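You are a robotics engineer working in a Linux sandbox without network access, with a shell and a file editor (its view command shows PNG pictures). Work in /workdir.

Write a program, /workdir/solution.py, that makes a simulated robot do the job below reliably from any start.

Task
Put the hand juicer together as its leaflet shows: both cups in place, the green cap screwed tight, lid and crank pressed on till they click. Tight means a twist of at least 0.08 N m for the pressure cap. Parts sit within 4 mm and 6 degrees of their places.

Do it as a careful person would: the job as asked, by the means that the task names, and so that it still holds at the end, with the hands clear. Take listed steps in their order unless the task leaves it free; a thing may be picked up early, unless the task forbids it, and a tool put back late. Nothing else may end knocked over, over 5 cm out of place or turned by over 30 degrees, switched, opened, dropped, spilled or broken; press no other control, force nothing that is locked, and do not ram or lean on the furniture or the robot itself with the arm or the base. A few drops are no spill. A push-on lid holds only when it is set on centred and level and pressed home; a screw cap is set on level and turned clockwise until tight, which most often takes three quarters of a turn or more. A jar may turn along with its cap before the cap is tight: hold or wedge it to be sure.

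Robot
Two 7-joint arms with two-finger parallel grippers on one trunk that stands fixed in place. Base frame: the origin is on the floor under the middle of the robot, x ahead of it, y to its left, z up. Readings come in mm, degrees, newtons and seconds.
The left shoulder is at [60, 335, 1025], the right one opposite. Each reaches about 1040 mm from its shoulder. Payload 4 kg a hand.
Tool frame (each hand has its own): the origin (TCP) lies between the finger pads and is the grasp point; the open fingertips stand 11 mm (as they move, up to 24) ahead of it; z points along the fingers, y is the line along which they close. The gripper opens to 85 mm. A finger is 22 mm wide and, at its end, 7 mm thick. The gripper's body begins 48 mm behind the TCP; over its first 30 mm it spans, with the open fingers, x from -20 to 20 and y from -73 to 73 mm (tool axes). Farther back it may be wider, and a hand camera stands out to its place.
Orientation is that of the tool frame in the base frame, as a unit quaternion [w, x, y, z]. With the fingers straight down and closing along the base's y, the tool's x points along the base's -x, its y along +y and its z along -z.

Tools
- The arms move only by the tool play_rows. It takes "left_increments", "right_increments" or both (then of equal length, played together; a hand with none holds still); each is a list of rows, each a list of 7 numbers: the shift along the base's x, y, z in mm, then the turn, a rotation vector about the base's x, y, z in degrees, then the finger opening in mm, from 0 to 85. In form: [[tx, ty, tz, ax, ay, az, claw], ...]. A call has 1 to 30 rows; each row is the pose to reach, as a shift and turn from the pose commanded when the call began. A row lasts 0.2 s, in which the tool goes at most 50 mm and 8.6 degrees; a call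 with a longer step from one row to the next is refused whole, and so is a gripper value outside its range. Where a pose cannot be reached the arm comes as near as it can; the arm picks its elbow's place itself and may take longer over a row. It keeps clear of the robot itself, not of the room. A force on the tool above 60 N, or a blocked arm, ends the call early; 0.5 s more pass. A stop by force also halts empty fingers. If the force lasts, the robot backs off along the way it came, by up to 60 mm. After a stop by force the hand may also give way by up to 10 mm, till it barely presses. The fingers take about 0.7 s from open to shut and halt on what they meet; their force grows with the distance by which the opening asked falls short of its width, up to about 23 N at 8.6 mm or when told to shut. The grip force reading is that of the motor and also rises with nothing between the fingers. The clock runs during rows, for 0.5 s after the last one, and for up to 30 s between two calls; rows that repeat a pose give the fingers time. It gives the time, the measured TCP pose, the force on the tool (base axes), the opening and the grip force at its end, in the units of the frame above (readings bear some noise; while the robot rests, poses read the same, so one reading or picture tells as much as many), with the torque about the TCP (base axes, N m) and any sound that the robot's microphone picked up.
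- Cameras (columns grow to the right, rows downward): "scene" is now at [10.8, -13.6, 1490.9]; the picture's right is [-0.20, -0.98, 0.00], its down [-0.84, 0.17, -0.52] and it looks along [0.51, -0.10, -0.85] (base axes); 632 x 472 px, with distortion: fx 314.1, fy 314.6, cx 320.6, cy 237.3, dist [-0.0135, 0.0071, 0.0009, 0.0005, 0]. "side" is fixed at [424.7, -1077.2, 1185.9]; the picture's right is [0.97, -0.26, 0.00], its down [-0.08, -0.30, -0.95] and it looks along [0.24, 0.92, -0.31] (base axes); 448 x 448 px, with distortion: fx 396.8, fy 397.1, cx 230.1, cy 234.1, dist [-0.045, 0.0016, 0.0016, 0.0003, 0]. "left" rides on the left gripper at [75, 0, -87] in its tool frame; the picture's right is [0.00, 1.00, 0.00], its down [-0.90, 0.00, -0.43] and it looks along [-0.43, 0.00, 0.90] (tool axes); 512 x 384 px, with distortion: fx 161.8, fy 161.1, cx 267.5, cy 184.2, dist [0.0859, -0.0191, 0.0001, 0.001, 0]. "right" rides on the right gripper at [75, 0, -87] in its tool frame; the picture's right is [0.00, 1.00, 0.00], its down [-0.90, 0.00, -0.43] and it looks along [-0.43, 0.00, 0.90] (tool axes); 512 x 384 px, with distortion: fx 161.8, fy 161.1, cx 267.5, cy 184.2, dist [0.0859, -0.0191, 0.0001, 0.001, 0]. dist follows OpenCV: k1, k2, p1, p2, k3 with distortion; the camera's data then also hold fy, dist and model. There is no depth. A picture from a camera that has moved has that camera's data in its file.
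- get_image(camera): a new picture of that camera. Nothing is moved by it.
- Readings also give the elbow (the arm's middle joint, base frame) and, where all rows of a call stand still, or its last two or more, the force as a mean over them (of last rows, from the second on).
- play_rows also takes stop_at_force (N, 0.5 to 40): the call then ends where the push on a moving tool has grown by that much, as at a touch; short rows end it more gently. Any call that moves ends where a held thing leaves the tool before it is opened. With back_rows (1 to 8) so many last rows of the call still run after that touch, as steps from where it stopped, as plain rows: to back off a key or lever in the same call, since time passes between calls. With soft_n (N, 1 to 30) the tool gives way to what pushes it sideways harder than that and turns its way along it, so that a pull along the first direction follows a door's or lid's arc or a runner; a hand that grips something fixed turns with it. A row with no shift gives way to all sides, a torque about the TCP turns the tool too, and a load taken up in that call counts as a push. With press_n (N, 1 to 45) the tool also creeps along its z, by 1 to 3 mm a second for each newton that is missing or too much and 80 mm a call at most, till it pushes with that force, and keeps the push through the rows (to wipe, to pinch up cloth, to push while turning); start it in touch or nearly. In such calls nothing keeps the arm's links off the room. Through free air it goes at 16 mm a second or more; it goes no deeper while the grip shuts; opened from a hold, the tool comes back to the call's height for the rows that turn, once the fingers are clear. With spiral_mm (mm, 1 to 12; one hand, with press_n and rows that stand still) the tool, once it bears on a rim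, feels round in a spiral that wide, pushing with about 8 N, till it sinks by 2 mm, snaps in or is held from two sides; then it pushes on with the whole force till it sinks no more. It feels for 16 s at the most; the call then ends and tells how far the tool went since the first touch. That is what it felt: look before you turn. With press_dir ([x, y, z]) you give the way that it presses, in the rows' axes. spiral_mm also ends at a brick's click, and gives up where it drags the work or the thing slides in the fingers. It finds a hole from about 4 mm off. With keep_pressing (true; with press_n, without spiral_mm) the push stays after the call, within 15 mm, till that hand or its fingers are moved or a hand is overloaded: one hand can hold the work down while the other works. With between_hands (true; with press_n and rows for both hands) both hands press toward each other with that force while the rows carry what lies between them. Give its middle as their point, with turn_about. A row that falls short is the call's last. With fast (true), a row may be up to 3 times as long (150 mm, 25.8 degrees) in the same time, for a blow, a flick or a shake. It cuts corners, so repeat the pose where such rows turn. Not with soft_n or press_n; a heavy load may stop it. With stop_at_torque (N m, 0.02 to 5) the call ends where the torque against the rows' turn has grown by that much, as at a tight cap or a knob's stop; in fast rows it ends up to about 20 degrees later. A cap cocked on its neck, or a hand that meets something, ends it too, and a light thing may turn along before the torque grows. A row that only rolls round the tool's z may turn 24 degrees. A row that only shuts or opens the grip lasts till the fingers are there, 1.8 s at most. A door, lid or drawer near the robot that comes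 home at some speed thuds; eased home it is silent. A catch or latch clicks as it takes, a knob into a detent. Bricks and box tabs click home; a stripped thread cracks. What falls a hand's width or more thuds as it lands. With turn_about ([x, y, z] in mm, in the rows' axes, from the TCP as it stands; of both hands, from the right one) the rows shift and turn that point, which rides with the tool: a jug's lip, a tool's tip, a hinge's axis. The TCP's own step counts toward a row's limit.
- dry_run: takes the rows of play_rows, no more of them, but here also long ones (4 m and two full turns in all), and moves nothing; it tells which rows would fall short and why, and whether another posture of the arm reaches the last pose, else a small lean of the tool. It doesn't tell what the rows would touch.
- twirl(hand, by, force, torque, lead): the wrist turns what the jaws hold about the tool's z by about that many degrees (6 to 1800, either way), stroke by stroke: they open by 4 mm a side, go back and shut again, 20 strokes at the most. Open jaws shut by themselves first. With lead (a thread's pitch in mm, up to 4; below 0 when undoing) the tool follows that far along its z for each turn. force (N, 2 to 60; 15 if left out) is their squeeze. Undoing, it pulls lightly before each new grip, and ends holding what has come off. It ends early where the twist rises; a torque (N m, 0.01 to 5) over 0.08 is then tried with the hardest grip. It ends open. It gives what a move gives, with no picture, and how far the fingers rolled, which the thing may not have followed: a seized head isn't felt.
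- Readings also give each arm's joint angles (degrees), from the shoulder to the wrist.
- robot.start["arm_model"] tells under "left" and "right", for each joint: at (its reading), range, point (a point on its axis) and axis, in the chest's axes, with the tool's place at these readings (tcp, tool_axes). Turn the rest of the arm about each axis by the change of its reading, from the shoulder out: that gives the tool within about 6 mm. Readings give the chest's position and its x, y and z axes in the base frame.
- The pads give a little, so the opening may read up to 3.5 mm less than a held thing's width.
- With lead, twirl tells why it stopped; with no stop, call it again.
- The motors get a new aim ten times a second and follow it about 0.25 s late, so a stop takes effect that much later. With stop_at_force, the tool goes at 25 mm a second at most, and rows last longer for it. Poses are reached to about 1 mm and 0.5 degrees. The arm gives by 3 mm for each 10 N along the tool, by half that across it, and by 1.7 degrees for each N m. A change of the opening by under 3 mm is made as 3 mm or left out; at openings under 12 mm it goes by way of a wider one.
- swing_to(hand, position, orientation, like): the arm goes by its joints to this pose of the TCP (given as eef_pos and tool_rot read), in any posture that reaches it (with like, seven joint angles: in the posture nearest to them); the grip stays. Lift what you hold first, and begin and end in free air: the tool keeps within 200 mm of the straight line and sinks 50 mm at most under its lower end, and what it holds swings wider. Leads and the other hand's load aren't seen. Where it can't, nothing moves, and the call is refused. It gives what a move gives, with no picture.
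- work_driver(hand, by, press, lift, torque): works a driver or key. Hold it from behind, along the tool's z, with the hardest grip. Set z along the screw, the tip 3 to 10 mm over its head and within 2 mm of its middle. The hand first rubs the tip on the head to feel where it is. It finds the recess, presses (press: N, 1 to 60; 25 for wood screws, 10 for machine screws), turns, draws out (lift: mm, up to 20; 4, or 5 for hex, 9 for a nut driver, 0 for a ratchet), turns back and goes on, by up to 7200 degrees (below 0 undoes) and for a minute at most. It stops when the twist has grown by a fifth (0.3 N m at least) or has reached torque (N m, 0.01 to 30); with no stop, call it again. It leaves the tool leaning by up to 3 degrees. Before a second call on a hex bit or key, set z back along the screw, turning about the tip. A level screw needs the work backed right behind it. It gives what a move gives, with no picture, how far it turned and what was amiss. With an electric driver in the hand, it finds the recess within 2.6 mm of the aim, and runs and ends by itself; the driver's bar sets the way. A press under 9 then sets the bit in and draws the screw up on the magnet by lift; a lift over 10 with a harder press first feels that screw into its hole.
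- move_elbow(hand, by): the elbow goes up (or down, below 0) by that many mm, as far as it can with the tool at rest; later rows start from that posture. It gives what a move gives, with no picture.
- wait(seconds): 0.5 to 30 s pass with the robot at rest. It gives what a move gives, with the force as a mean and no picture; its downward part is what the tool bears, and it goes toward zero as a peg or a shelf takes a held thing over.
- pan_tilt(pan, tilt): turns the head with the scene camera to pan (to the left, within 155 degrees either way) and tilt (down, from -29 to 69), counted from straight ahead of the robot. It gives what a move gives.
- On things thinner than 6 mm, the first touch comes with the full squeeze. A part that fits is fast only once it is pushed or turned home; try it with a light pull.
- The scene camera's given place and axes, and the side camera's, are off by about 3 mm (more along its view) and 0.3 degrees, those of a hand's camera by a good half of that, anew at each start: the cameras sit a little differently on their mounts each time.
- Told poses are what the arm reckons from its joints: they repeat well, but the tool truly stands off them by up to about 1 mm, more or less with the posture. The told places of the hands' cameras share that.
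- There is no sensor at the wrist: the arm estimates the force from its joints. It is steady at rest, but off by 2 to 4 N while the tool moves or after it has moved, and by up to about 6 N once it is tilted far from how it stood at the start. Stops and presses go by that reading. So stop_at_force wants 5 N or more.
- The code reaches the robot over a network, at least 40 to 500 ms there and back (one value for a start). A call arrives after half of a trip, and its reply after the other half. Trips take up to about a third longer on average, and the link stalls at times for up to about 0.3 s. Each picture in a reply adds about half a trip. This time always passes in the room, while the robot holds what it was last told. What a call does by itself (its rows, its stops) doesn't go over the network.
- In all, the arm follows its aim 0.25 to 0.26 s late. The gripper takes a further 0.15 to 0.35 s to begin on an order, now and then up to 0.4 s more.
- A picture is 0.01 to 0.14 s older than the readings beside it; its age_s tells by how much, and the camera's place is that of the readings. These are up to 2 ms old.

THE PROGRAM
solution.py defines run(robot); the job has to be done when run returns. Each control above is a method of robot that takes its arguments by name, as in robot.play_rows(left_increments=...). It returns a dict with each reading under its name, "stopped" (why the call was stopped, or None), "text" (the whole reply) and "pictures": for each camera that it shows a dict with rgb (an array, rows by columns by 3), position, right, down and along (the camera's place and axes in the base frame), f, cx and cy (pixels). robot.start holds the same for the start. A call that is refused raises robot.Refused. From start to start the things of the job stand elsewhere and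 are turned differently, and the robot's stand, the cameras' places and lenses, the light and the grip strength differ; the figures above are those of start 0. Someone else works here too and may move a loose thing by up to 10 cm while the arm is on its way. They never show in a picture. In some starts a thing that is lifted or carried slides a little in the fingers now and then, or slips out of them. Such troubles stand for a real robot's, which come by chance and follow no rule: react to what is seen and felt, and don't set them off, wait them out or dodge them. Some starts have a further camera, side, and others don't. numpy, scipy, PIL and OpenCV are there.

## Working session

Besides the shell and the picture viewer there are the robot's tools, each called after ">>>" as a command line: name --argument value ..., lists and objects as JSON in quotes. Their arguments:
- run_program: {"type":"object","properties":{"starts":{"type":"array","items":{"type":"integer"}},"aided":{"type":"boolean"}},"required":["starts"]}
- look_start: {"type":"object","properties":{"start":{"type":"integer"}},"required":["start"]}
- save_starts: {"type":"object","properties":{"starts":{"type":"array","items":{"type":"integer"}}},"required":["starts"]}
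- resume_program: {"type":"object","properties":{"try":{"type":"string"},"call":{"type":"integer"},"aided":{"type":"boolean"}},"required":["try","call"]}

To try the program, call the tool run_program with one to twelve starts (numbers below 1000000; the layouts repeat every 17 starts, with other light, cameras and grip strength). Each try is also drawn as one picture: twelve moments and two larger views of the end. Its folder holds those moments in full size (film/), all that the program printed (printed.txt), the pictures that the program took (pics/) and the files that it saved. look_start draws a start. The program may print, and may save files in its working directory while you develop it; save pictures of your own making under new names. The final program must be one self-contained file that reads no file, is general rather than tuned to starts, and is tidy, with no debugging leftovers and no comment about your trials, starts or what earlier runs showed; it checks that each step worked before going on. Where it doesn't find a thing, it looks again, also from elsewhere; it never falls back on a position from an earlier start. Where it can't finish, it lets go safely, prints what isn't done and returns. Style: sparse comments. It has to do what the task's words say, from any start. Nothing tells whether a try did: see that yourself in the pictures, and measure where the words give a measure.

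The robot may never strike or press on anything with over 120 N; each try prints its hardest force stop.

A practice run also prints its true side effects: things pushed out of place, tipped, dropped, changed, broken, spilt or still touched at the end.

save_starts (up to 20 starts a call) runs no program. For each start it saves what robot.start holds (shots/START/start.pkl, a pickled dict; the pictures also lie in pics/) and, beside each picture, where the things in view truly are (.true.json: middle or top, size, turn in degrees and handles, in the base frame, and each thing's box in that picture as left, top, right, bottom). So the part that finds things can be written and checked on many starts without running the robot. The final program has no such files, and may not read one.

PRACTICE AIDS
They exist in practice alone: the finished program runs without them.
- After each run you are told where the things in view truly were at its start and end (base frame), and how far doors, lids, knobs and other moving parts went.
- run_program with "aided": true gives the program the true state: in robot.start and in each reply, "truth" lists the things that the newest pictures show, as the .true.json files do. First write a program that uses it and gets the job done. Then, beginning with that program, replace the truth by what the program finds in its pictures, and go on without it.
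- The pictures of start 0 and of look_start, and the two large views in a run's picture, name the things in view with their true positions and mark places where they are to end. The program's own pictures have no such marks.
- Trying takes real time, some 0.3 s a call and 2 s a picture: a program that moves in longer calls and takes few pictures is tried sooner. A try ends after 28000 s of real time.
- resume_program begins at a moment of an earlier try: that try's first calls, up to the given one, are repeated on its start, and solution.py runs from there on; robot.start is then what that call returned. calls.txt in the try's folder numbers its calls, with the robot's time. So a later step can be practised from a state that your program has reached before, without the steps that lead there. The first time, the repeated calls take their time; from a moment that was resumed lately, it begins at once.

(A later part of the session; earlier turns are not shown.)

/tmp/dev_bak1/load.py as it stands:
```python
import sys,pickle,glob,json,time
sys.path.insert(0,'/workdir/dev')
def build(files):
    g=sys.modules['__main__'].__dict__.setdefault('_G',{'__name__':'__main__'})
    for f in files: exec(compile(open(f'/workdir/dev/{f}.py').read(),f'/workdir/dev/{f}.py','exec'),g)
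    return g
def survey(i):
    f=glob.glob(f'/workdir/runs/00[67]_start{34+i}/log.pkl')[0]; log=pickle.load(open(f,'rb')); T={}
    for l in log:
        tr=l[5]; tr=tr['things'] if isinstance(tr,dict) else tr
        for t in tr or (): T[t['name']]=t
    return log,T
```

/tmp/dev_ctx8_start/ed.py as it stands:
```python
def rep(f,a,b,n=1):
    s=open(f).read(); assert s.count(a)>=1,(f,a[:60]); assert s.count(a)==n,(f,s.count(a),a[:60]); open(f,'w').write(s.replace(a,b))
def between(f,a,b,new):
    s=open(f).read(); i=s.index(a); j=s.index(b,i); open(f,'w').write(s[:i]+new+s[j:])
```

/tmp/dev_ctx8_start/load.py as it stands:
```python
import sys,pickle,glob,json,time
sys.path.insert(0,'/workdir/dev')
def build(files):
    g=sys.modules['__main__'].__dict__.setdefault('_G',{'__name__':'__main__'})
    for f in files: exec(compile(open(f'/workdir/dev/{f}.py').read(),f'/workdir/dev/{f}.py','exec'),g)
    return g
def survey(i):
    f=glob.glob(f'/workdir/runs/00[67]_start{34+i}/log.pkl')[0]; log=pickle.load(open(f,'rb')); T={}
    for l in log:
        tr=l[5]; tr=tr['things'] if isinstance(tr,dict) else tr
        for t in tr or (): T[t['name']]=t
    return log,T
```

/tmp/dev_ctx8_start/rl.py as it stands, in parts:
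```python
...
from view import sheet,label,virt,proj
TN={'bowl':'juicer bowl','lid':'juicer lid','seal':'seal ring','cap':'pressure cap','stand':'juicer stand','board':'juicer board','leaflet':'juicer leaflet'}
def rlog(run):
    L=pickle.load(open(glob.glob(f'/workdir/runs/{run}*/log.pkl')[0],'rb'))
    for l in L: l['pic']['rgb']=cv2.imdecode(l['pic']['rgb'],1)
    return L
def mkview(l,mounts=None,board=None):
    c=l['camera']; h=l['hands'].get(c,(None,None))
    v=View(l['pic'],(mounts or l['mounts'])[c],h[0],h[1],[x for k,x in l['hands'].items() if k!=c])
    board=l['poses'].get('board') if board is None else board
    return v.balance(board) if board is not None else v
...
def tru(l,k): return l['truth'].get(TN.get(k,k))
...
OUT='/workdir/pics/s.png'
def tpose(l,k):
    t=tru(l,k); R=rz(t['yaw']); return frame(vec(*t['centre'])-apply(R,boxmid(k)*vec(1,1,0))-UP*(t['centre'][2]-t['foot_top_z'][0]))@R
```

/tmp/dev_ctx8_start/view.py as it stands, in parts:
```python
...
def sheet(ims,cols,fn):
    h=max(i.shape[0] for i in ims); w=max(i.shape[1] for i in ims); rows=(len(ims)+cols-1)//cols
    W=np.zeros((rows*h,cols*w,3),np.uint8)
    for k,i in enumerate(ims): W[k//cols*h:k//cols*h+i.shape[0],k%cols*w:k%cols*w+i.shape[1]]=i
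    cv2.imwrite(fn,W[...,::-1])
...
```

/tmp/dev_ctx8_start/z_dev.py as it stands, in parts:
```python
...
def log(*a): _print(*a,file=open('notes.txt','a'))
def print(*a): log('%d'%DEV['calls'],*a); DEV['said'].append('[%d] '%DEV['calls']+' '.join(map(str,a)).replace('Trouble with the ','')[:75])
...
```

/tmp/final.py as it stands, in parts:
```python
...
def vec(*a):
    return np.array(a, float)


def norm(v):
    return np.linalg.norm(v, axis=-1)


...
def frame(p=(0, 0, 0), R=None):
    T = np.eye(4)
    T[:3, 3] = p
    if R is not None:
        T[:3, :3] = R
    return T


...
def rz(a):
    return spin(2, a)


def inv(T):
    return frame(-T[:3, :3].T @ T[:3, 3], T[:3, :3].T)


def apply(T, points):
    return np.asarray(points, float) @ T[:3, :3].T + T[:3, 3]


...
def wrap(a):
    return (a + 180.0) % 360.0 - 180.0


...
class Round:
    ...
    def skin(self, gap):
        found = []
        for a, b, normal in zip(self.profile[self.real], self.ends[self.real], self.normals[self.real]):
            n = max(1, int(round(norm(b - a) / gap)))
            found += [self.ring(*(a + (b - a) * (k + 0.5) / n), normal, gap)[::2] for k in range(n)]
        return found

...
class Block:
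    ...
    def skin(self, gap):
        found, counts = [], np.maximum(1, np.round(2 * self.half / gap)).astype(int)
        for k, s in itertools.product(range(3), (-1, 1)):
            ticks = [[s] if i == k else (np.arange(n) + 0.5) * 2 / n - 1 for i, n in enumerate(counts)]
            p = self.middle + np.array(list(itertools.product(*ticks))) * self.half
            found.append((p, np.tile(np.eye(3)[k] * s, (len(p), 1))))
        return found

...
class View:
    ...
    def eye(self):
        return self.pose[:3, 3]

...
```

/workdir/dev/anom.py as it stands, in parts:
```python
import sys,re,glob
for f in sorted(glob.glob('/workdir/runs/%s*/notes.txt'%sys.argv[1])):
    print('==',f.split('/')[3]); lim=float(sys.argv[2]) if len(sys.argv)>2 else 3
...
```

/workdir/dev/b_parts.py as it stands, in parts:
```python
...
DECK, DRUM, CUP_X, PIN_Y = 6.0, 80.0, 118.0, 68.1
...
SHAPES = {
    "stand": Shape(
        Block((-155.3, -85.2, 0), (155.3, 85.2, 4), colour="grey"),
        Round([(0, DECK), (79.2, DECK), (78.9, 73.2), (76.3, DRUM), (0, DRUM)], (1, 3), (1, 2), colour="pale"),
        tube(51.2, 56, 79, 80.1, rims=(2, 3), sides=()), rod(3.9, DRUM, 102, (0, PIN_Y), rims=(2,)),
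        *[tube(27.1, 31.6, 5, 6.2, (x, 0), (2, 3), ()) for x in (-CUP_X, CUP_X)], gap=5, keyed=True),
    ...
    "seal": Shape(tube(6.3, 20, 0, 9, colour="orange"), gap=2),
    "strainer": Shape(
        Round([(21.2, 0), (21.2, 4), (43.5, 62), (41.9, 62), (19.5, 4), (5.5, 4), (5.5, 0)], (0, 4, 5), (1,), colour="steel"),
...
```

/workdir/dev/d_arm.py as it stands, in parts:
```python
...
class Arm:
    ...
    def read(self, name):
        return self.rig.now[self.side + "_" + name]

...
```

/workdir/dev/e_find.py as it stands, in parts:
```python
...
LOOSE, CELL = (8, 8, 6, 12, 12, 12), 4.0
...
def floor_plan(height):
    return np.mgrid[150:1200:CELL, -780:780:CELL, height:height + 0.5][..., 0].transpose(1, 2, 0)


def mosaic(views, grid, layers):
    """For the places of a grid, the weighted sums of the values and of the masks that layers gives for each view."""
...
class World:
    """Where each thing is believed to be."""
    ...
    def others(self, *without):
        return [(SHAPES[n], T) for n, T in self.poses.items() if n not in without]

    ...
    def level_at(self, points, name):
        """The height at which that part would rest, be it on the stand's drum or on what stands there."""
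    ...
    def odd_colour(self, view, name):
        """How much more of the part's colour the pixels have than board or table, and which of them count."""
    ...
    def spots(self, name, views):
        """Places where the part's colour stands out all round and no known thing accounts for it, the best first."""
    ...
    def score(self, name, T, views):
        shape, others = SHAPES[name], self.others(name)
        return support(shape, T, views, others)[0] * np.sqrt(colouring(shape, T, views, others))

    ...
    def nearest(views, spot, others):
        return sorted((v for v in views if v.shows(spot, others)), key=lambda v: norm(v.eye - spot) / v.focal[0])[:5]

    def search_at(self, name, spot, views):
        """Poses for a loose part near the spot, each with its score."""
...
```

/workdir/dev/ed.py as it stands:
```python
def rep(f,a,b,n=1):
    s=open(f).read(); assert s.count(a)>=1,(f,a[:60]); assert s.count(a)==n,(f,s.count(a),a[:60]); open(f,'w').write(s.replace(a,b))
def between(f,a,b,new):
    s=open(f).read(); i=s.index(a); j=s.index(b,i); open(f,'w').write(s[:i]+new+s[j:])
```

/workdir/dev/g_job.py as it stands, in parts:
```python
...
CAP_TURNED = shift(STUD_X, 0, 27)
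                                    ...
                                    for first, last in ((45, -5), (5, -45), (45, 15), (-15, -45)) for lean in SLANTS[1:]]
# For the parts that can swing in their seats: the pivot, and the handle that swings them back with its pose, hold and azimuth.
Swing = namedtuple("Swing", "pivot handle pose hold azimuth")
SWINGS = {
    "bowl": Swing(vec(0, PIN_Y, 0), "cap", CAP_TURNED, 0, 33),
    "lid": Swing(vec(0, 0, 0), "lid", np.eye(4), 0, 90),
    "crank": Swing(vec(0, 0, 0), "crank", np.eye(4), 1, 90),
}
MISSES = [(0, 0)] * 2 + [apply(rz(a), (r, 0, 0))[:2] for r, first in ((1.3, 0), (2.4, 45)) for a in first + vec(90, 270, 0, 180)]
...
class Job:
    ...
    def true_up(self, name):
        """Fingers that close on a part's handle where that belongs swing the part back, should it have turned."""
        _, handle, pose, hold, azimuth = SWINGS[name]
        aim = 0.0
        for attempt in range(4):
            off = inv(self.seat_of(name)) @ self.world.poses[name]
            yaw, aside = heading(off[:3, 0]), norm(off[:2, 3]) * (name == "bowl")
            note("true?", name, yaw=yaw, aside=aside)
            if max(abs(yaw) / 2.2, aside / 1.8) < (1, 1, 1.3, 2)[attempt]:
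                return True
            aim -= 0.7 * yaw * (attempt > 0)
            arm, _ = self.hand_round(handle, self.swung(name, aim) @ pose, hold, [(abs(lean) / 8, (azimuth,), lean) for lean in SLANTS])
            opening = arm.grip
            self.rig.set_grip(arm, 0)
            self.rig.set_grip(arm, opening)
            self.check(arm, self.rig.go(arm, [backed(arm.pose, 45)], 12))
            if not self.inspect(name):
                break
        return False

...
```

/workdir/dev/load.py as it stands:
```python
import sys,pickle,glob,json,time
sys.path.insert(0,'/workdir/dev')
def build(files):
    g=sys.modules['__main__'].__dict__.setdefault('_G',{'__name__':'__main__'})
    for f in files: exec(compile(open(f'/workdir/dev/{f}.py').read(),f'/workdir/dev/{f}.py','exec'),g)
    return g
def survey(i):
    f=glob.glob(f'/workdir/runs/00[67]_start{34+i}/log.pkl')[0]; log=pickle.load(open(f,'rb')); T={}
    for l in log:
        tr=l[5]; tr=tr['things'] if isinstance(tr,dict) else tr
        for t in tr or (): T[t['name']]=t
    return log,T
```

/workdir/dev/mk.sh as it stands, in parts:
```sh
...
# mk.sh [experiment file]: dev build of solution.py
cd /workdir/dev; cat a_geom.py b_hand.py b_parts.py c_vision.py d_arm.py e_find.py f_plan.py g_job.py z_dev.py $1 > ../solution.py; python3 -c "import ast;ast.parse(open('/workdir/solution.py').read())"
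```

```bash
cd /workdir/dev; cat > t.py <<'E'
from rl import *
import glob,re
rows=[]
for d in sorted(glob.glob('/workdir/runs/0[34]*')):
    try: t=pickle.load(open(d+'/log.pkl','rb'))[-1]['truth']; txt=open(d+'/notes.txt').read()
    except Exception as e: continue
    if not t or 'pressed crank' not in txt or d.split('/')[-1]<'033': continue
    S=frame(t['juicer stand']['centre'])@rz(t['juicer stand']['yaw'])
    e=np.mean([apply(inv(S),vec(*t[n]['centre']))[:2] for n in ('strainer','auger','juicer lid','seal ring')],0)
    cap=apply(inv(S),vec(*t['pressure cap']['centre']))[:2]-(-103.5,0); cr=apply(inv(S),vec(*t['crank']['centre']))[:2]-(0,-33);pu=apply(inv(S),vec(*t['pusher']['centre']))[:2]-(0,35)
    tail=txt[txt.rindex('pressed crank'):]; m=re.findall(r'true\? bowl: yaw=(\S+) aside=(\S+)',tail)
    y=[wrap(t[n]['yaw']-t['juicer stand']['yaw']) for n in('juicer bowl','juicer lid','crank')]
    ly=re.findall(r'true\? lid: yaw=(\S+)',txt); cy=re.findall(r'true\? crank: yaw=(\S+)',txt)
    print(d[-12:],'axis %4.1f %4.1f cap %.1f crank %.1f push %.1f'%(*e,norm(cap),norm(cr),norm(pu)),'yaws %2.0f %2.0f %2.0f'%tuple(y),'|',' '.join('%s/%s'%x for x in m),'| L',*ly,'C',*cy)
E
python3 t.py; grep -n "PIN_Y\|STUD_X" b_parts.py | head -3
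```

```text
033_start119 axis  0.5  1.3 cap 2.2 crank 2.1 push 2.1 yaws  0  1  0 | -0.99/1.92 -0.03/1.40 | L 0.17 C -0.13
033_start120 axis -1.1  1.2 cap 1.9 crank 2.6 push 1.2 yaws  0  0 -1 | 0.09/1.18 | L -1.09 C -1.13
033_start122 axis -0.8  0.5 cap 2.5 crank 1.4 push 1.0 yaws  0  0  0 | -0.36/1.44 | L -0.50 C 0.64
033_start124 axis  1.8  1.0 cap 2.5 crank 3.2 push 1.4 yaws  2 -1  2 | 1.07/1.01 | L 0.62 C 2.84 2.29 1.53
033_start125 axis  0.2 -0.0 cap 0.7 crank 0.8 push 0.8 yaws  0  2  2 | -0.26/0.34 | L -1.38 C 2.91 2.38 1.97
033_start131 axis  1.0 -0.2 cap 2.1 crank 2.0 push 1.0 yaws  1  1  0 | 0.48/1.27 | L 0.13 C -0.93
033_start132 axis -0.5  0.0 cap 0.7 crank 1.2 push 2.8 yaws  0  2 -1 | 0.33/1.00 | L 1.10 C -0.75
033_start133 axis -1.2  0.8 cap 2.9 crank 1.7 push 1.1 yaws -1 -3  0 | -1.10/1.78 | L -1.66 C 1.46
033_start134 axis -0.2  1.0 cap 1.9 crank 1.1 push 2.0 yaws  0  0 -1 | -0.60/0.96 | L 0.76 C 1.30
034_start121 axis -0.5 -0.8 cap 1.5 crank 1.1 push 0.6 yaws  0  0 -1 | -1.31/2.55 -0.05/1.14 | L -4.02 -2.09 C -1.48
034_start128 axis  1.0  0.0 cap 2.1 crank 0.0 push 1.0 yaws  1  1 -1 | 1.35/2.13 0.78/0.24 | L -2.00 C -0.41
034_start129 axis  0.0 -1.2 cap 2.1 crank 1.0 push 1.4 yaws  1 -1 -1 | 0.46/1.03 | L -1.69 C -0.57
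034_start141 axis  0.0 -0.2 cap 1.1 crank 2.2 push 1.0 yaws  0  2  4 | -0.55/0.61 | L -0.40 C 2.81 3.06 2.00
034_start142 axis -0.8 -0.5 cap 1.7 crank 2.4 push 0.2 yaws -1 -1 -2 | -1.15/0.85 | L -0.48 C -0.45
034_start148 axis -0.5  0.5 cap 0.5 crank 1.0 push 1.4 yaws  1  2  1 | -1.15/2.30 0.26/1.13 | L -1.64 C -0.19
037_start153 axis -0.2 -1.0 cap 1.3 crank 1.1 push 1.1 yaws -1  0  0 | -1.77/2.14 -0.65/1.17 | L 0.16 C 0.02
037_start154 axis  2.0 -0.1 cap 2.5 crank 2.3 push 1.6 yaws  1  0  0 | 0.90/1.46 | L -0.17 C -0.11
037_start155 axis  1.7  0.3 cap 2.3 crank 2.6 push 2.4 yaws  1 -1  1 | 1.43/1.40 | L -1.53 C 0.54
037_start157 axis -0.0  0.2 cap 1.0 crank 1.1 push 1.7 yaws  0 -1  0 | -1.55/2.64 0.46/0.80 | L -1.79 C -0.55
037_start160 axis -0.2  1.0 cap 0.8 crank 1.5 push 2.4 yaws  0 -1 -2 | 1.23/2.06 0.01/1.50 | L -0.90 C 0.23
037_start161 axis -1.8 -0.9 cap 3.5 crank 3.5 push 1.0 yaws -2 -2 -1 | -1.21/1.57 | L -0.23 C 0.17
037_start163 axis -0.8 -1.0 cap 1.8 crank 1.4 push 1.0 yaws  0 -1 -1 | -0.39/1.18 | L 0.23 C 0.06
037_start164 axis -2.0 -0.9 cap 2.7 crank 1.3 push 1.5 yaws -1  0  2 | -1.78/2.66 -0.83/1.68 | L -0.70 C 2.70 2.68 2.52
037_start165 axis  0.0 -0.5 cap 0.5 crank 0.0 push 1.4 yaws  0  1  0 | -0.43/0.88 | L -0.51 C 0.04
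037_start166 axis -0.5 -0.5 cap 1.7 crank 1.5 push 1.0 yaws -1 -1 -1 | -1.81/1.82 -1.02/1.46 | L 3.92 -1.75 C 0.09
037_start169 axis -0.5 -1.2 cap 1.0 crank 1.9 push 2.0 yaws -1 -1 -1 | -0.55/1.34 | L 0.49 C 0.28
038_start170 axis  1.5  1.0 cap 1.7 crank 2.8 push 2.6 yaws  1  0  1 | 1.03/0.98 | L -0.87 C 4.87 2.73 1.21
038_start171 axis  0.4  1.0 cap 0.8 crank 1.0 push 1.9 yaws  0 -2  0 | 1.02/2.09 0.05/0.62 | L -1.78 C 0.11
038_start173 axis -2.0 -1.0 cap 2.5 crank 4.1 push 1.0 yaws -2 -2 -4 | -1.51/1.11 | L -2.54 -0.28 C -1.09
038_start174 axis -0.8  1.0 cap 2.3 crank 2.6 push 1.2 yaws -1 -1 -2 | -0.63/1.20 | L -3.46 1.33 C -1.15
038_start176 axis -1.3 -0.7 cap 1.6 crank 1.5 push 1.8 yaws  0  0  0 | -0.63/1.18 | L 0.45 C 1.08
038_start179 axis  0.5 -0.5 cap 0.5 crank 1.4 push 0.0 yaws  0  2  0 | -0.39/0.23 | L 1.52 C 1.37
038_start180 axis -1.0 -1.0 cap 1.8 crank 2.2 push 0.0 yaws  0 -1 -1 | -1.42/2.46 -0.24/0.87 | L -1.71 C -0.74
038_start181 axis -0.7  0.8 cap 0.9 crank 1.0 push 1.6 yaws  1  1  2 | 0.09/0.85 | L -2.42 0.48 C 2.14
038_start183 axis  0.5  0.5 cap 0.8 crank 1.5 push 1.0 yaws  0  1 -3 | -0.20/0.27 | L 0.83 C -3.29 -3.43 -2.14
038_start184 axis -1.2  0.8 cap 2.9 crank 1.2 push 1.1 yaws -1 -1  0 | -1.38/1.08 | L -0.02 C 1.64
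038_start186 axis  1.0  0.2 cap 0.9 crank 1.1 push 1.1 yaws  0  0 -1 | 0.35/1.40 | L 0.97 C -0.00
041_start200 axis -1.0 -1.0 cap 1.7 crank 3.3 push 1.3 yaws -1 -2 -3 | -1.75/2.02 -0.87/1.75 | L -0.68 C -1.72
041_start201 axis  0.4 -1.0 cap 1.7 crank 1.6 push 2.1 yaws  0 -1  1 | -0.33/0.56 | L -1.62 C 2.39 2.63 1.07
041_start202 axis  0.0  1.0 cap 0.6 crank 1.1 push 1.1 yaws  1  1 -2 | -1.33/1.84 -0.01/1.26 | L 3.42 2.01 C -1.33
041_start203 axis -1.5 -1.0 cap 3.1 crank 3.7 push 1.7 yaws -2 -1 -3 | -1.07/1.37 | L 1.07 C -0.07
041_start204 axis  1.0 -0.2 cap 1.3 crank 0.6 push 1.4 yaws -1 -1 -2 | -0.26/0.16 | L -2.36 0.27 C -0.63
041_start207 axis -0.2 -1.0 cap 0.5 crank 1.0 push 1.0 yaws  0  0  0 | -0.28/0.50 | L 0.41 C 1.42
041_start208 axis -0.5 -0.0 cap 1.3 crank 0.4 push 0.4 yaws -1  0  1 | -2.11/2.66 -0.60/1.07 | L -0.22 C 2.47 1.43
041_start211 axis  0.0  0.5 cap 1.5 crank 1.3 push 0.8 yaws  1  3  3 | 0.69/1.00 | L 1.09 C 1.61
041_start212 axis  1.5 -0.4 cap 1.3 crank 0.7 push 1.4 yaws  0 -1 -2 | 0.23/1.45 | L -2.77 1.42 C -1.42
041_start213 axis  1.0 -1.0 cap 3.0 crank 2.2 push 1.0 yaws  1  1  0 | 0.85/0.89 | L -0.33 C -0.23
041_start214 axis -1.2 -0.2 cap 1.8 crank 1.0 push 2.0 yaws -1  0  1 | -0.74/0.83 | L 0.62 C 1.85
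043_start216 axis  0.0  0.5 cap 1.1 crank 1.0 push 2.2 yaws  0 -1 -2 |  | L -0.91 C -1.38
043_start217 axis  0.7 -0.5 cap 1.5 crank 1.3 push 1.2 yaws  0 -2  0 | 0.18/1.27 | L -1.19 C -3.38 -3.31 0.32
043_start218 axis  0.2 -1.3 cap 1.6 crank 2.5 push 1.3 yaws  0  0  2 | -0.05/1.09 | L -0.23 C 1.84
043_start219 axis -0.0 -0.7 cap 1.3 crank 1.1 push 1.4 yaws  0  2  0 | -0.24/1.02 | L 1.16 C 0.58
043_start220 axis  0.7 -0.3 cap 0.5 crank 0.4 push 1.2 yaws  0  1 -1 | -0.14/1.83 0.51/1.50 | L 1.56 C -0.41
043_start225 axis -0.3  1.0 cap 2.3 crank 1.1 push 2.0 yaws -1  0  2 | -0.36/0.62 | L -0.52 C 3.85 2.73 1.20
043_start226 axis -0.2 -1.0 cap 2.1 crank 1.4 push 1.0 yaws  1 -1 -1 | 0.30/0.78 | L -1.23 C -1.08
043_start227 axis -1.0  0.3 cap 1.7 crank 1.5 push 1.8 yaws  0  1  0 | -1.00/0.40 | L 1.46 C -0.13
043_start228 axis -0.5  1.0 cap 0.8 crank 1.5 push 1.3 yaws  0  1 -1 | -0.06/1.01 | L -0.02 C -0.81
043_start229 axis  0.8  0.4 cap 1.2 crank 1.6 push 1.4 yaws -1 -1 -2 | -0.17/1.01 | L 1.15 C -1.54
043_start231 axis -1.2 -0.2 cap 1.5 crank 1.0 push 1.0 yaws  0 -1  0 | -0.52/1.03 | L -0.48 C 1.32
043_start233 axis -0.2  0.0 cap 1.1 crank 1.0 push 1.0 yaws  0  2 -1 | -0.64/0.44 | L 1.68 C -1.85
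044_start234 axis  1.5  0.2 cap 2.0 crank 0.2 push 1.6 yaws  1  3 -3 | 0.69/1.26 | L -4.30 4.14 1.32 C -2.21 -2.92 -2.12
044_start235 axis  0.2 -1.5 cap 1.7 crank 1.1 push 1.3 yaws  0 -1  0 | 0.06/0.88 | L -1.26 C -0.25
044_start236 axis  0.5  0.7 cap 0.9 crank 1.1 push 1.4 yaws  0  3 -1 | -1.96/1.94 -1.85/1.58 | L 0.85 C -3.03 -1.52
044_start237 axis -0.5 -1.0 cap 2.4 crank 1.9 push 1.1 yaws -2 -1 -2 | -1.71/1.79 | L 1.65 C 0.61
044_start238 axis -2.0 -0.3 cap 2.7 crank 2.6 push 0.6 yaws -2 -2 -1 | -1.35/1.60 | L -0.77 C 0.23
044_start239 axis -0.7 -0.6 cap 0.8 crank 0.7 push 1.1 yaws  0 -1  0 | -0.55/1.32 | L -1.14 C 0.52
044_start240 axis  2.8 -1.0 cap 3.7 crank 3.7 push 3.5 yaws  1 -1  1 | 1.77/1.40 | L -1.81 C 0.77
044_start241 axis  1.2 -1.0 cap 1.1 crank 1.4 push 1.4 yaws  0 -1 -3 | 0.15/0.79 | L 1.17 C -1.23
044_start242 axis  1.5  0.8 cap 1.3 crank 2.8 push 1.7 yaws  0  0  1 | 1.46/2.76 0.05/1.54 | L 1.60 C 1.76
044_start246 axis  0.5  0.2 cap 2.3 crank 1.0 push 1.8 yaws -1 -2 -2 | -0.45/0.67 | L -0.24 C -0.70
044_start247 axis  1.0 -0.5 cap 1.1 crank 1.4 push 2.0 yaws  0 -2  0 | 1.64/2.41 -0.02/0.79 | L -1.95 C 3.67 3.19 1.09
044_start249 axis -1.8 -0.7 cap 1.7 crank 1.3 push 3.2 yaws  0  1  2 | -1.60/2.70 -0.24/1.32 | L 0.46 C 0.45
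9:DECK, DRUM, CUP_X, PIN_Y = 6.0, 80.0, 118.0, 68.1
10:STUD_X, CHUTE_Y, KNOB_Y = -104.0, 35.1, -68.0
17:        tube(51.2, 56, 79, 80.1, rims=(2, 3), sides=()), rod(3.9, DRUM, 102, (0, PIN_Y), rims=(2,)),
```

```bash
cd /workdir/dev; cat > t.py <<'E'
from ed import *
rep('g_job.py','''# For the parts that can swing in their seats: the pivot, and the handle that swings them back with its pose, hold and azimuth.
Swing = namedtuple("Swing", "pivot handle pose hold azimuth")
SWINGS = {
    "bowl": Swing(vec(0, PIN_Y, 0), "cap", CAP_TURNED, 0, 33),
    "lid": Swing(vec(0, 0, 0), "lid", np.eye(4), 0, 90),
    "crank": Swing(vec(0, 0, 0), "crank", np.eye(4), 1, 90),
}''','''# For the parts that can swing in their seats: the pivot, the angle that is put up with,
# and the handle that swings them back with its pose, hold and azimuth.
Swing = namedtuple("Swing", "pivot slack handle pose hold azimuth")
SWINGS = {
    "bowl": Swing(vec(0, PIN_Y, 0), 0.9, "cap", CAP_TURNED, 0, 33),
    "lid": Swing(vec(0, 0, 0), 2.2, "lid", np.eye(4), 0, 90),
    "crank": Swing(vec(0, 0, 0), 2.2, "crank", np.eye(4), 1, 90),
}''')
rep('g_job.py','_, handle, pose, hold, azimuth = SWINGS[name]','_, slack, handle, pose, hold, azimuth = SWINGS[name]')
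rep('g_job.py','max(abs(yaw) / 2.2, aside / 1.8)','max(abs(yaw) / slack, aside / 1.8)')
E
python3 t.py; head -42 ../runs/044_start235/notes.txt | cut -c1-170; grep -h "surveyed" ../runs/0[34]*/notes.txt | awk '{n=$4; if($4=="juice"||$4=="pulp") s=$6; else s=$5; sub("score=","",s); if (s<0.33) print n,s}' | sort | tr '\n' ';'; grep -l surveyed ../runs/0[34]*/notes.txt | wc -l
```

```text
   [23] swing_to left
23 31s surveyed bowl: score=0.53 err[-0.2 0.4 0.3] tilt 0:0 yaw -0.4
23 31s surveyed lid: score=0.63 err[0.9 0.0 -0.1] tilt 0:0 yaw 0.3
23 31s surveyed strainer: score=0.65 err[-0.0 0.2 -0.2] tilt 0:0
23 31s surveyed pulp cup: score=0.58 err[0.9 0.1 -0.7] tilt 87:88
23 31s surveyed auger: score=0.48 err[-0.1 -0.0 -0.2] tilt 0:0
23 31s surveyed seal: score=0.53 err[0.7 0.2 0.4] tilt 0:0
23 31s surveyed pusher: score=0.54 err[0.5 0.5 0.4] tilt 0:0
23 31s surveyed crank: score=0.44 err[-0.3 -0.1 -0.2] tilt 90:90
23 31s surveyed cap: score=0.49 err[0.3 -0.0 0.1] tilt 90:90
23 31s surveyed juice cup: score=0.14 
29 67s located pulp cup: score=0.60 by=0.53 err[0.4 0.0 -0.7] tilt 88:88
29 67s plan pulp cup: arm=left kind=[0 110 0] cost=8.56 final=False opening=78.50 goal=[683.2 325.2 777.1] err[0.4 0.0 -0.7] tilt 88:88
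34 75s pregrasp pulp cup: score=0.53 err[0.4 0.0 -0.7] tilt 88:88
37 81s gripped pulp cup: width=57.00 expected=56.50 err[0.5 0.1 -0.7] tilt 88:88
39 83s in hand pulp cup: support=[0.58 289.4] moved=[0.24 -0.25 -0.58 -0.08 -0.78 0.23] err[0.2 0.4 -0.2] tilt 88:88
42 88s in hand pulp cup: support=[0.76 294.9] moved=[-0.08 -0.46 0.47 0.20 0.41 -0.53] err[0.5 0.5 -0.2] tilt 87:86
44 92s set down pulp cup: left=0.62 err[1.3 -0.2 -0.2] tilt 87:87
   [47] move_elbow left
54 105s located pulp cup: score=0.60 by=1.07 err[0.4 -0.6 -0.6] tilt 89:88
54 105s plan pulp cup: arm=left kind=[0 -45 0] cost=2.42 final=False opening=78.50 goal=[663.3 292.0 752.0] err[0.4 -0.6 -0.6] tilt 89:88
59 115s pregrasp pulp cup: score=0.68 err[0.4 -0.6 -0.6] tilt 89:88
62 122s gripped pulp cup: width=55.90 expected=56.50 err[0.3 -0.7 -0.7] tilt 89:88
64 124s in hand pulp cup: support=[0.80 374.2] moved=[0.12 -0.05 -0.98 0.42 -1.8 -0.40] err[0.7 0.3 -0.8] tilt 89:88
   [65] move_elbow left
69 132s in hand pulp cup: support=[0.82 370.6] moved=[0.43 -0.26 0.14 0.08 0.01 -0.08] err[0.3 -1.0 1.0] tilt 0:0
71 136s set down pulp cup: left=1.10 err[-0.4 -1.3 0.5] tilt 0:1
   [78] move_elbow left
81 149s located pulp cup: score=0.59 by=1.44 err[-0.5 0.1 0.1] tilt 0:0
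81 149s plan pulp cup: arm=left kind=[0 0 0] cost=0.00 final=True opening=78.50 goal=[612.1 136.9 758.2] err[-0.5 0.1 0.1] tilt 0:0
85 154s pregrasp pulp cup: score=0.60 err[-0.5 0.1 0.1] tilt 0:0
88 161s gripped pulp cup: width=55.90 expected=56.50 err[0.5 0.0 0.0] tilt 0:0
90 163s in hand pulp cup: support=[0.77 328.9] moved=[-0.76 -0.13 1.5 -0.17 -0.06 0.00] err[0.5 -0.4 0.1] tilt 0:1
97 172s track stand: share=0.58 length=939.82 err[-0.1 0.1 -0.8] tilt 0:0 yaw 0.3
97 172s in hand pulp cup: support=[0.56 492.4] moved=[0.93 -0.29 -0.94 0.31 0.22 0.00] err[0.1 0.5 -0.5] tilt 0:0
97 172s base stand: eyes=2 err[0.0 -0.1 -0.9] tilt 0:0 yaw 0.3
99 178s lowered pulp cup: left=0.75 force=[0.30 1.3 2.4] err[1.0 0.0 -0.2] tilt 0:1
104 186s track stand: share=0.61 length=1136.95 err[0.0 -0.1 -0.9] tilt 0:0 yaw 0.3
104 186s seated pulp cup: share=0.64 off=[-0.17 -0.94 -0.38] tilt=0.37 yaw=-0.00 err[0.3 0.1 0.1] tilt 0:0
   [107] swing_to left
129 217s wide juice cup: score=0.17 at=[329.0 43.5 777.5] 
135 229s located juice cup: score=0.22 by=134.78 err[-41.3 315.7 -0.4] tilt 103:0
juice 0.14;juice 0.16;juice 0.27;juice 0.27;juice 0.31;juice 0.32;juice 0.32;juice 0.32;pulp 0.22;seal: 0.24;seal: 0.28;seal: 0.30;seal: 0.32;strainer: 0.19;strainer: 0.26;strainer: 0.28;95
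```

```bash
cd /workdir/dev; cat rl.py; cat tfind.py; cat view.py | head -30; sed -n 1,120p c_vision.py; grep -n "LOOKS" -A14 b_parts.py | tail -18
```

```text
"""helpers to reload a run's log"""
import os; os.environ['OMP_NUM_THREADS']=os.environ['OPENBLAS_NUM_THREADS']='1'
from load import *
G=build(['a_geom','b_hand','b_parts','c_vision','d_arm','e_find','f_plan','g_job']); globals().update({k:v for k,v in G.items() if k!='__name__'})
cv2.setNumThreads(1)
from view import sheet,label,virt,proj
TN={'bowl':'juicer bowl','lid':'juicer lid','seal':'seal ring','cap':'pressure cap','stand':'juicer stand','board':'juicer board','leaflet':'juicer leaflet'}
def rlog(run):
    L=pickle.load(open(glob.glob(f'/workdir/runs/{run}*/log.pkl')[0],'rb'))
    for l in L: l['pic']['rgb']=cv2.imdecode(l['pic']['rgb'],1)
    return L
def mkview(l,mounts=None,board=None):
    c=l['camera']; h=l['hands'].get(c,(None,None))
    v=View(l['pic'],(mounts or l['mounts'])[c],h[0],h[1],[x for k,x in l['hands'].items() if k!=c])
    board=l['poses'].get('board') if board is None else board
    return v.balance(board) if board is not None else v
def boxmid(k): h=SHAPES[k].hull; return (h.min(0)+h.max(0))/2
def tru(l,k): return l['truth'].get(TN.get(k,k))
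def crop(l,c,half,N=300,draw=(),up=(0,0,1),mounts=None,tag=''):
    """upright crop around c; draw=[(name,T)]"""
    P=dict(l['pic']); v=mkview(l,mounts); Q=v.pose
    P.update(position=Q[:3,3],right=Q[:3,0],down=Q[:3,1],along=Q[:3,2],cx=P['cx']-.5,cy=P['cy']-.5)
    a=unit(vec(*c)-Q[:3,3]); up=vec(*up)
    if abs(a@up)>.97: up=vec(1,0,0)
    W=virt(P,c,half,N,up); im=W['rgb'].copy()
    for (n,T),col in zip(draw,itertools.cycle([(0,255,255),(255,0,255),(255,255,0)])):
        p=SHAPES[n].edges(apply(inv(T),v.eye))[0]
        for u in proj(W,apply(T,p)):
            if abs(u).max()<5000: cv2.circle(im,(int(u[0]*16),int(u[1]*16)),12,col,-1,cv2.LINE_AA,4)
    return label(im,'%d %s %s'%(l['call'],l['camera'][0],tag))
OUT='/workdir/pics/s.png'
def tpose(l,k):
    t=tru(l,k); R=rz(t['yaw']); return frame(vec(*t['centre'])-apply(R,boxmid(k)*vec(1,1,0))-UP*(t['centre'][2]-t['foot_top_z'][0]))@R
from rl import *
def slog(i):
    return rlog(f'01[01]_start{51+i}') if i<17 else rlog({17:'014_start60',18:'012_start43',19:'012_start19'}[i])[:13]
def err(W,T,k):
    t=T.get(TN.get(k,k))
    if t is None or k not in W.poses: return '?!!'
    P=W.poses[k]
    e=apply(P,boxmid(k))-t['centre']; e=e[:2] if k in('stand','board') else e; r='%.1f'%norm(e); bad=norm(e)>3.5
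    if t.get('tilt') or tilt_of(P)>.1: r+='/t%.0f:%d'%(tilt_of(P),t['tilt']); bad|=abs(tilt_of(P)-t['tilt'])>5
    if SHAPES[k].keyed and not t['tilt']: y=wrap(heading(P[:3,0])-t['yaw']); r+='/y%.1f'%y; bad|=abs(y)>4
    return r+('!!' if bad else '')
def setup(i):
    L=slog(i); M={c:np.eye(4) for c in('left','right','scene')}
    V=[mkview(l,M) for l in L]; W=World(); W.find_stand(V[0])
    W.find_surroundings(V)
    return L,M,V,W
def one(i):
    t0=time.time(); L,M,V,W=setup(i); T=L[-1]['truth']
    out=f'{i}: stand {err(W,T,"stand")} board {err(W,T,"board")} {"" if "leaflet" in W.poses else "NOLEAF"}'
    for k in LOOKS:
        S=W.spots(k,V); c=T[TN.get(k,k)]['centre'] if k!='ring' else (0,0,0)
        rank=[j for j,s in enumerate(S) if norm(s[:2]-c[:2])<SHAPES[k].radius*.8+10][:1]
        s,P=W.search(k,V)
        if P is not None: W.poses[k]=P
        e=err(W,T,k) if k!='ring' else str(np.round(apply(inv(W.poses['board']),P[:3,3]))) if P is not None else ''
        if '!!' in e or not rank or rank[0]>2 or s<.4 or k=='ring': out+=f'| {k[:5]} {s*100:.0f} r{rank[0] if rank else "-"} {e} '
    pickle.dump((W.poses,M,W.table),open(f'/workdir/dev/world{i}.pkl','wb'))
    return out+f'{time.time()-t0:.0f}s'
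if __name__=='__main__':
    from multiprocessing import Pool
    for r in Pool(2).imap(one,[int(a) for a in sys.argv[1:]] or range(20)): print(r,flush=True)
import numpy as np, cv2, pickle, json, glob, sys
sys.path.insert(0,'/workdir/dev')
from lib0 import *
def camR(P): return np.array([P['right'],P['down'],P['along']],float)
def proj(P,X):
    X=np.asarray(X,float); c=(X-np.asarray(P['position']))@camR(P).T
    x=c[...,0]/c[...,2]; y=c[...,1]/c[...,2]; r2=x*x+y*y
    k1,k2,p1,p2,k3=P['dist']; k=1+r2*(k1+r2*(k2+r2*k3))
    return np.stack([P['f']*(x*k+2*p1*x*y+p2*(r2+2*x*x))+P['cx'],P['fy']*(y*k+p1*(r2+2*y*y)+2*p2*x*y)+P['cy']],-1)
def virt(P,c,half,N=400,up=None):
    """virtual pinhole aimed at c, covering +-half mm at its distance"""
    e=np.asarray(P['position'],float); a=unit(V(*c)-e); d=np.linalg.norm(V(*c)-e)
    r=-V(*P['right']) if up is None else np.cross(a,up); r=unit(r-a*(r@a)); dn=np.cross(a,r)
    f=N/2/half*d
    u,v=np.meshgrid(np.arange(N)-(N-1)/2,np.arange(N)-(N-1)/2)
    X=e+a*f+u[...,None]*r+v[...,None]*dn
    m=proj(P,X).astype(np.float32)
    im=cv2.remap(np.ascontiguousarray(P['rgb']),m[...,0],m[...,1],cv2.INTER_CUBIC)
    return dict(position=e,right=r,down=dn,along=a,f=f,fy=f,cx=(N-1)/2,cy=(N-1)/2,dist=[0]*5,rgb=im)
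def sheet(ims,cols,fn):
    h=max(i.shape[0] for i in ims); w=max(i.shape[1] for i in ims); rows=(len(ims)+cols-1)//cols
    W=np.zeros((rows*h,cols*w,3),np.uint8)
    for k,i in enumerate(ims): W[k//cols*h:k//cols*h+i.shape[0],k%cols*w:k%cols*w+i.shape[1]]=i
    cv2.imwrite(fn,W[...,::-1])
def loadpic(fn):
    P=json.load(open(fn[:-4]+'.json')); P['rgb']=cv2.imread(fn)[...,::-1].copy()
    for k in('position','right','down','along','dist'): P[k]=np.array(P[k],float)
    return P
def label(im,s):
    im=np.ascontiguousarray(im); cv2.putText(im,str(s),(3,14),0,0.45,(255,255,0),1,cv2.LINE_AA); return im


# ---------------------------------------------------------------- pictures

def above(x, limit, width):
    return 0.5 + 0.5 * np.tanh((x - limit) / (2 * width))


# Functions of log red/green, log green/blue and log brightness, each relative to the board.
COLOURS = {
    "green": lambda a, b, v: above(-a, 0.2, 0.04) * above(b - a, 0.25, 0.05),
    "orange": lambda a, b, v: above(a + b + 0.45 * v, 0.2, 0.06),
    "brown": lambda a, b, v: above(a - b, 0.03, 0.04) * above(a, 0.07, 0.04) * above(-v, 0.35, 0.1),
    "black": lambda a, b, v: above(-a - b - 0.15 * v, 0.0, 0.05) * above(-v, 0.45, 0.12),
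    "steel": lambda a, b, v: above(-a - b, 0.0, 0.07) * above(-v, 0.0, 0.15),
    "grey": lambda a, b, v: above(-a - b, 0.15, 0.05),
    "pale": lambda a, b, v: above(-a - b, 0.15, 0.05) * above(v, -0.2, 0.1),
    "clear": lambda a, b, v: np.clip(0.5 - a - b, 0, 1) * above(v, -0.9, 0.1),
}


class View:
    """One picture with its camera. mount is the camera's offset from its told place; hand is the tool that bears it."""

    def __init__(self, picture, mount, hand=None, opening=85.0, strangers=()):
        axes = np.array([picture[k] for k in ("right", "down", "along")], float).T
        self.told = frame(picture["position"], Rotation.from_matrix(axes).as_matrix())
        self.mount, self.hand = mount, hand
        self.focal = vec(picture["f"], picture.get("fy", picture["f"]))
        self.centre = vec(picture["cx"], picture["cy"]) - 0.5
        self.dist = picture.get("dist", np.zeros(5))
        self.rgb = cv2.GaussianBlur(np.asarray(picture["rgb"], np.float32), (0, 0), 0.6)
        self.gx, self.gy = (cv2.Scharr(self.rgb, -1, *d, scale=1 / 32) for d in ((1, 0), (0, 1)))
        self.grain = 1.5 + float(np.median(norm(self.gx)))
        self.free = np.zeros(self.rgb.shape[:2], np.float32)
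        self.free[2:-2, 2:-2] = 1
        if hand is not None:
            self.mask(hand, hand_pieces(opening)[:-3])
        for T, width in strangers:
            self.mask(T, hand_pieces(width))
        xx, xy, yy = ((a * b).sum(2) for a, b in ((self.gx, self.gx), (self.gx, self.gy), (self.gy, self.gy)))
        ways = np.dstack([xx - yy, 2 * xy]) * (self.free / (xx + yy + (3 * self.grain) ** 2))[..., None]
        self.ways = cv2.GaussianBlur(ways, (0, 0), 1.2)
        self.tones, self.likes = np.log(self.rgb + 8), {}

    def balance(self, board):
        """Takes the board's wood as the measure of colour and brightness."""
        grid = np.mgrid[-400:400:40j, -160:160:16j, 12:12:1j].reshape(3, -1).T
        uv = self.project(apply(board, grid))
        tones = sample(self.tones, uv[sample(self.free, uv) > 0.99])
        wood = tones[(tones[:, 0] - tones[:, 2] > 0.25) & (tones[:, 0] - tones[:, 1] < 0.33)]
        if len(wood) < 20:
            wood = tones if len(tones) else self.tones.reshape(-1, 3)
        self.tones -= np.median(wood, 0)
        return self

    def like(self, colour):
        if colour not in self.likes:
            r, g, b = cv2.split(self.tones)
            self.likes[colour] = COLOURS[colour](r - g, g - b, g) * self.free
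        return self.likes[colour]

    def paint(self, mask, points):
        uv = self.project(points)
        uv = uv[uv[:, 0] > -1e4]
        if len(uv):
            cv2.fillConvexPoly(mask, cv2.convexHull(np.round(uv).astype(np.int32)), 1)

    @property
    def pose(self):
        return self.told @ self.mount

    @property
    def eye(self):
        return self.pose[:3, 3]

    def mask(self, T, pieces):
        """Leaves out the pixels that these pieces of a hand at T cover."""
        hidden = np.zeros(self.free.shape, np.uint8)
        for piece in pieces:
            self.paint(hidden, apply(T, filled(piece)))
        self.free[cv2.dilate(hidden, np.ones((3, 3), np.uint8)) > 0] = 0

    def shifted(self, by):
        view = copy.copy(self)
        view.told = frame(by) @ self.told
        return view

    def shows(self, point, others=()):
        return sample(self.free, self.project(point[None]))[0] > 0.5 and not covered(point[None], self.eye, others)[0]

    def unmasked(self):
        view = copy.copy(self)
        view.free = np.ones_like(self.free)
        return view

    def project(self, points):
        P = self.pose
        c = (points - P[:3, 3]) @ P[:3, :3]
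        x, y = c[..., 0] / np.maximum(c[..., 2], 1), c[..., 1] / np.maximum(c[..., 2], 1)
        k1, k2, p1, p2, k3 = self.dist
        r2 = x * x + y * y
        q = np.minimum(r2, 3.6)
        k = 1 + q * (k1 + q * (k2 + q * k3))
        uv = np.stack([x * k + 2 * p1 * x * y + p2 * (r2 + 2 * x * x),
                       y * k + 2 * p2 * x * y + p1 * (r2 + 2 * y * y)], -1) * self.focal + self.centre
        uv[r2 > 9] = -2e4
        return uv

    def slopes(self, points):
        """Pixels, and how they move per mm along each axis."""
        uv = self.project(points + np.vstack([np.zeros(3), np.eye(3)])[:, None])
        return uv[0], (uv[1:] - uv[0]).transpose(1, 2, 0)

    def outline(self, shape, T, others=()):
        """The shape's edge points that show: places, pixels, pixel normals, pixel slopes, pixel lengths."""
        p, tangent, out = shape.edges(apply(inv(T), self.eye))
        p, tangent, out = apply(T, p), tangent @ T[:3, :3].T, out @ T[:3, :3].T
        uv, J = self.slopes(p)
        seen = sample(self.free, uv) > 0.99
54:LOOKS = {
55-    "bowl": Look("orange", 14, (0,)),
56-    "lid": Look("pale", 50, (0,)),
57-    "strainer": Look("steel", 35, (0, 69, 50, 180)),
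58-    "pulp cup": Look("black", 28, (0, 87, 180)),
59-    "auger": Look("brown", 22, (0, 81)),
60-    "seal": Look("orange", 16, (0, 25)),
61-    "pusher": Look("orange", 15, (0, 80, 180)),
62-    "crank": Look("orange", 12, (0, 86, -86)),
63-    "cap": Look("green", 13, (0, 90, 180)),
64-    "juice cup": Look("clear", 28, (0, 87, 180)),
65-}
```

```bash
cd /workdir/dev; grep "surveyed" ../runs/0[34]*/notes.txt | awk '{s=($4=="juice"||$4=="pulp")?$6:$5; sub("score=","",s); if (s+0<0.3) print}' | cut -c9-140; cat > t.py <<'E'
from rl import *
ims=[]
for run in ('044_start235','043_start227'):
    L=rlog(run); l=L[13]; W=World(); W.poses=dict(l['poses']); W.poses.pop('juice cup',None)
    W.table=pickle.load(open(f'/workdir/runs/{run}/ck_pulp_cup.pkl','rb'))['table']
    V=[mkview(x,l['mounts'],W.poses['board']) for x in L[:13]]
    c=vec(*tru(L[12],'juice cup')['centre'])
    S=W.spots('juice cup',V); print(run,c,[ (s[:2]-c[:2]).round().tolist() for s in S])
    print('at truth',[round(s,2) for s,T in W.search_at('juice cup',c,V)], W.score('juice cup',tpose(L[12],'juice cup'),W.nearest(V,c,W.others())))
    name='juice cup'; grid=floor_plan(0); shape=SHAPES[name]
    grid[...,2]=W.level_at(grid,name)+0.8*shape.skin[shape.colours=='clear',2].mean()
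    f,s=mosaic(V,grid,lambda v:W.odd_colour(v,name)); f,s=(cv2.GaussianBlur(x,(0,0),14/CELL) for x in (f,s)); lv=f/(s+.2)
    im=np.clip(128+lv*400,0,255).astype(np.uint8); im=np.dstack([im]*3).copy()
    cv2.circle(im,(int((c[1]+780)/4),int((c[0]-150)/4)),9,(255,0,0),1)
    for p in S: cv2.circle(im,(int((p[1]+780)/4),int((p[0]-150)/4)),2,(0,255,0),1)
    ims.append(cv2.resize(im[::-1,::-1],None,fx=1.6,fy=1.6)); ims.append(L[0]['pic']['rgb'])
sheet(ims,2,OUT)
E
python3 t.py
```

```text
031_start109/notes.txt:23 33s surveyed pulp cup: score=0.22 err[417.1 -733.3 -20.6] tilt 104:0
034_start121/notes.txt:23 29s surveyed seal: score=0.24 err[-0.3 0.1 0.4] tilt 0:0
038_start170/notes.txt:23 29s surveyed juice cup: score=0.27 err[-4.6 0.3 -2.2] tilt 5:0
038_start174/notes.txt:23 28s surveyed strainer: score=0.28 err[5.6 1.4 0.6] tilt 66:70
041_start204/notes.txt:23 31s surveyed strainer: score=0.19 
043_start227/notes.txt:23 31s surveyed juice cup: score=0.16 
044_start235/notes.txt:23 31s surveyed juice cup: score=0.14 
044_start237/notes.txt:26 52s surveyed juice cup: score=0.27 err[-3.9 0.5 -0.2] tilt 0:0
044_start240/notes.txt:23 33s surveyed seal: score=0.28 err[-0.7 -0.1 0.2] tilt 0:0
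044_start249/notes.txt:26 48s surveyed strainer: score=0.26 err[7.2 -2.2 -4.1] tilt 69:70
044_start235 [ 494. -175.  784.] [[372.0, 51.0], [-116.0, 163.0], [120.0, 135.0], [-116.0, 339.0], [108.0, -277.0], [-116.0, 239.0], [-112.0, 35.0], [360.0, 139.0], [-24.0, 107.0], [-96.0, -181.0]]
at truth [np.float64(0.42)] 0.4049508810409112
043_start227 [ 472. -115.  784.] [[242.0, 11.0], [-182.0, 319.0], [18.0, 511.0], [202.0, 479.0], [-66.0, 87.0], [230.0, 143.0], [238.0, -117.0], [-30.0, -73.0], [-94.0, 143.0], [-194.0, 155.0]]
at truth [np.float64(0.48)] 0.4080030757806406
```

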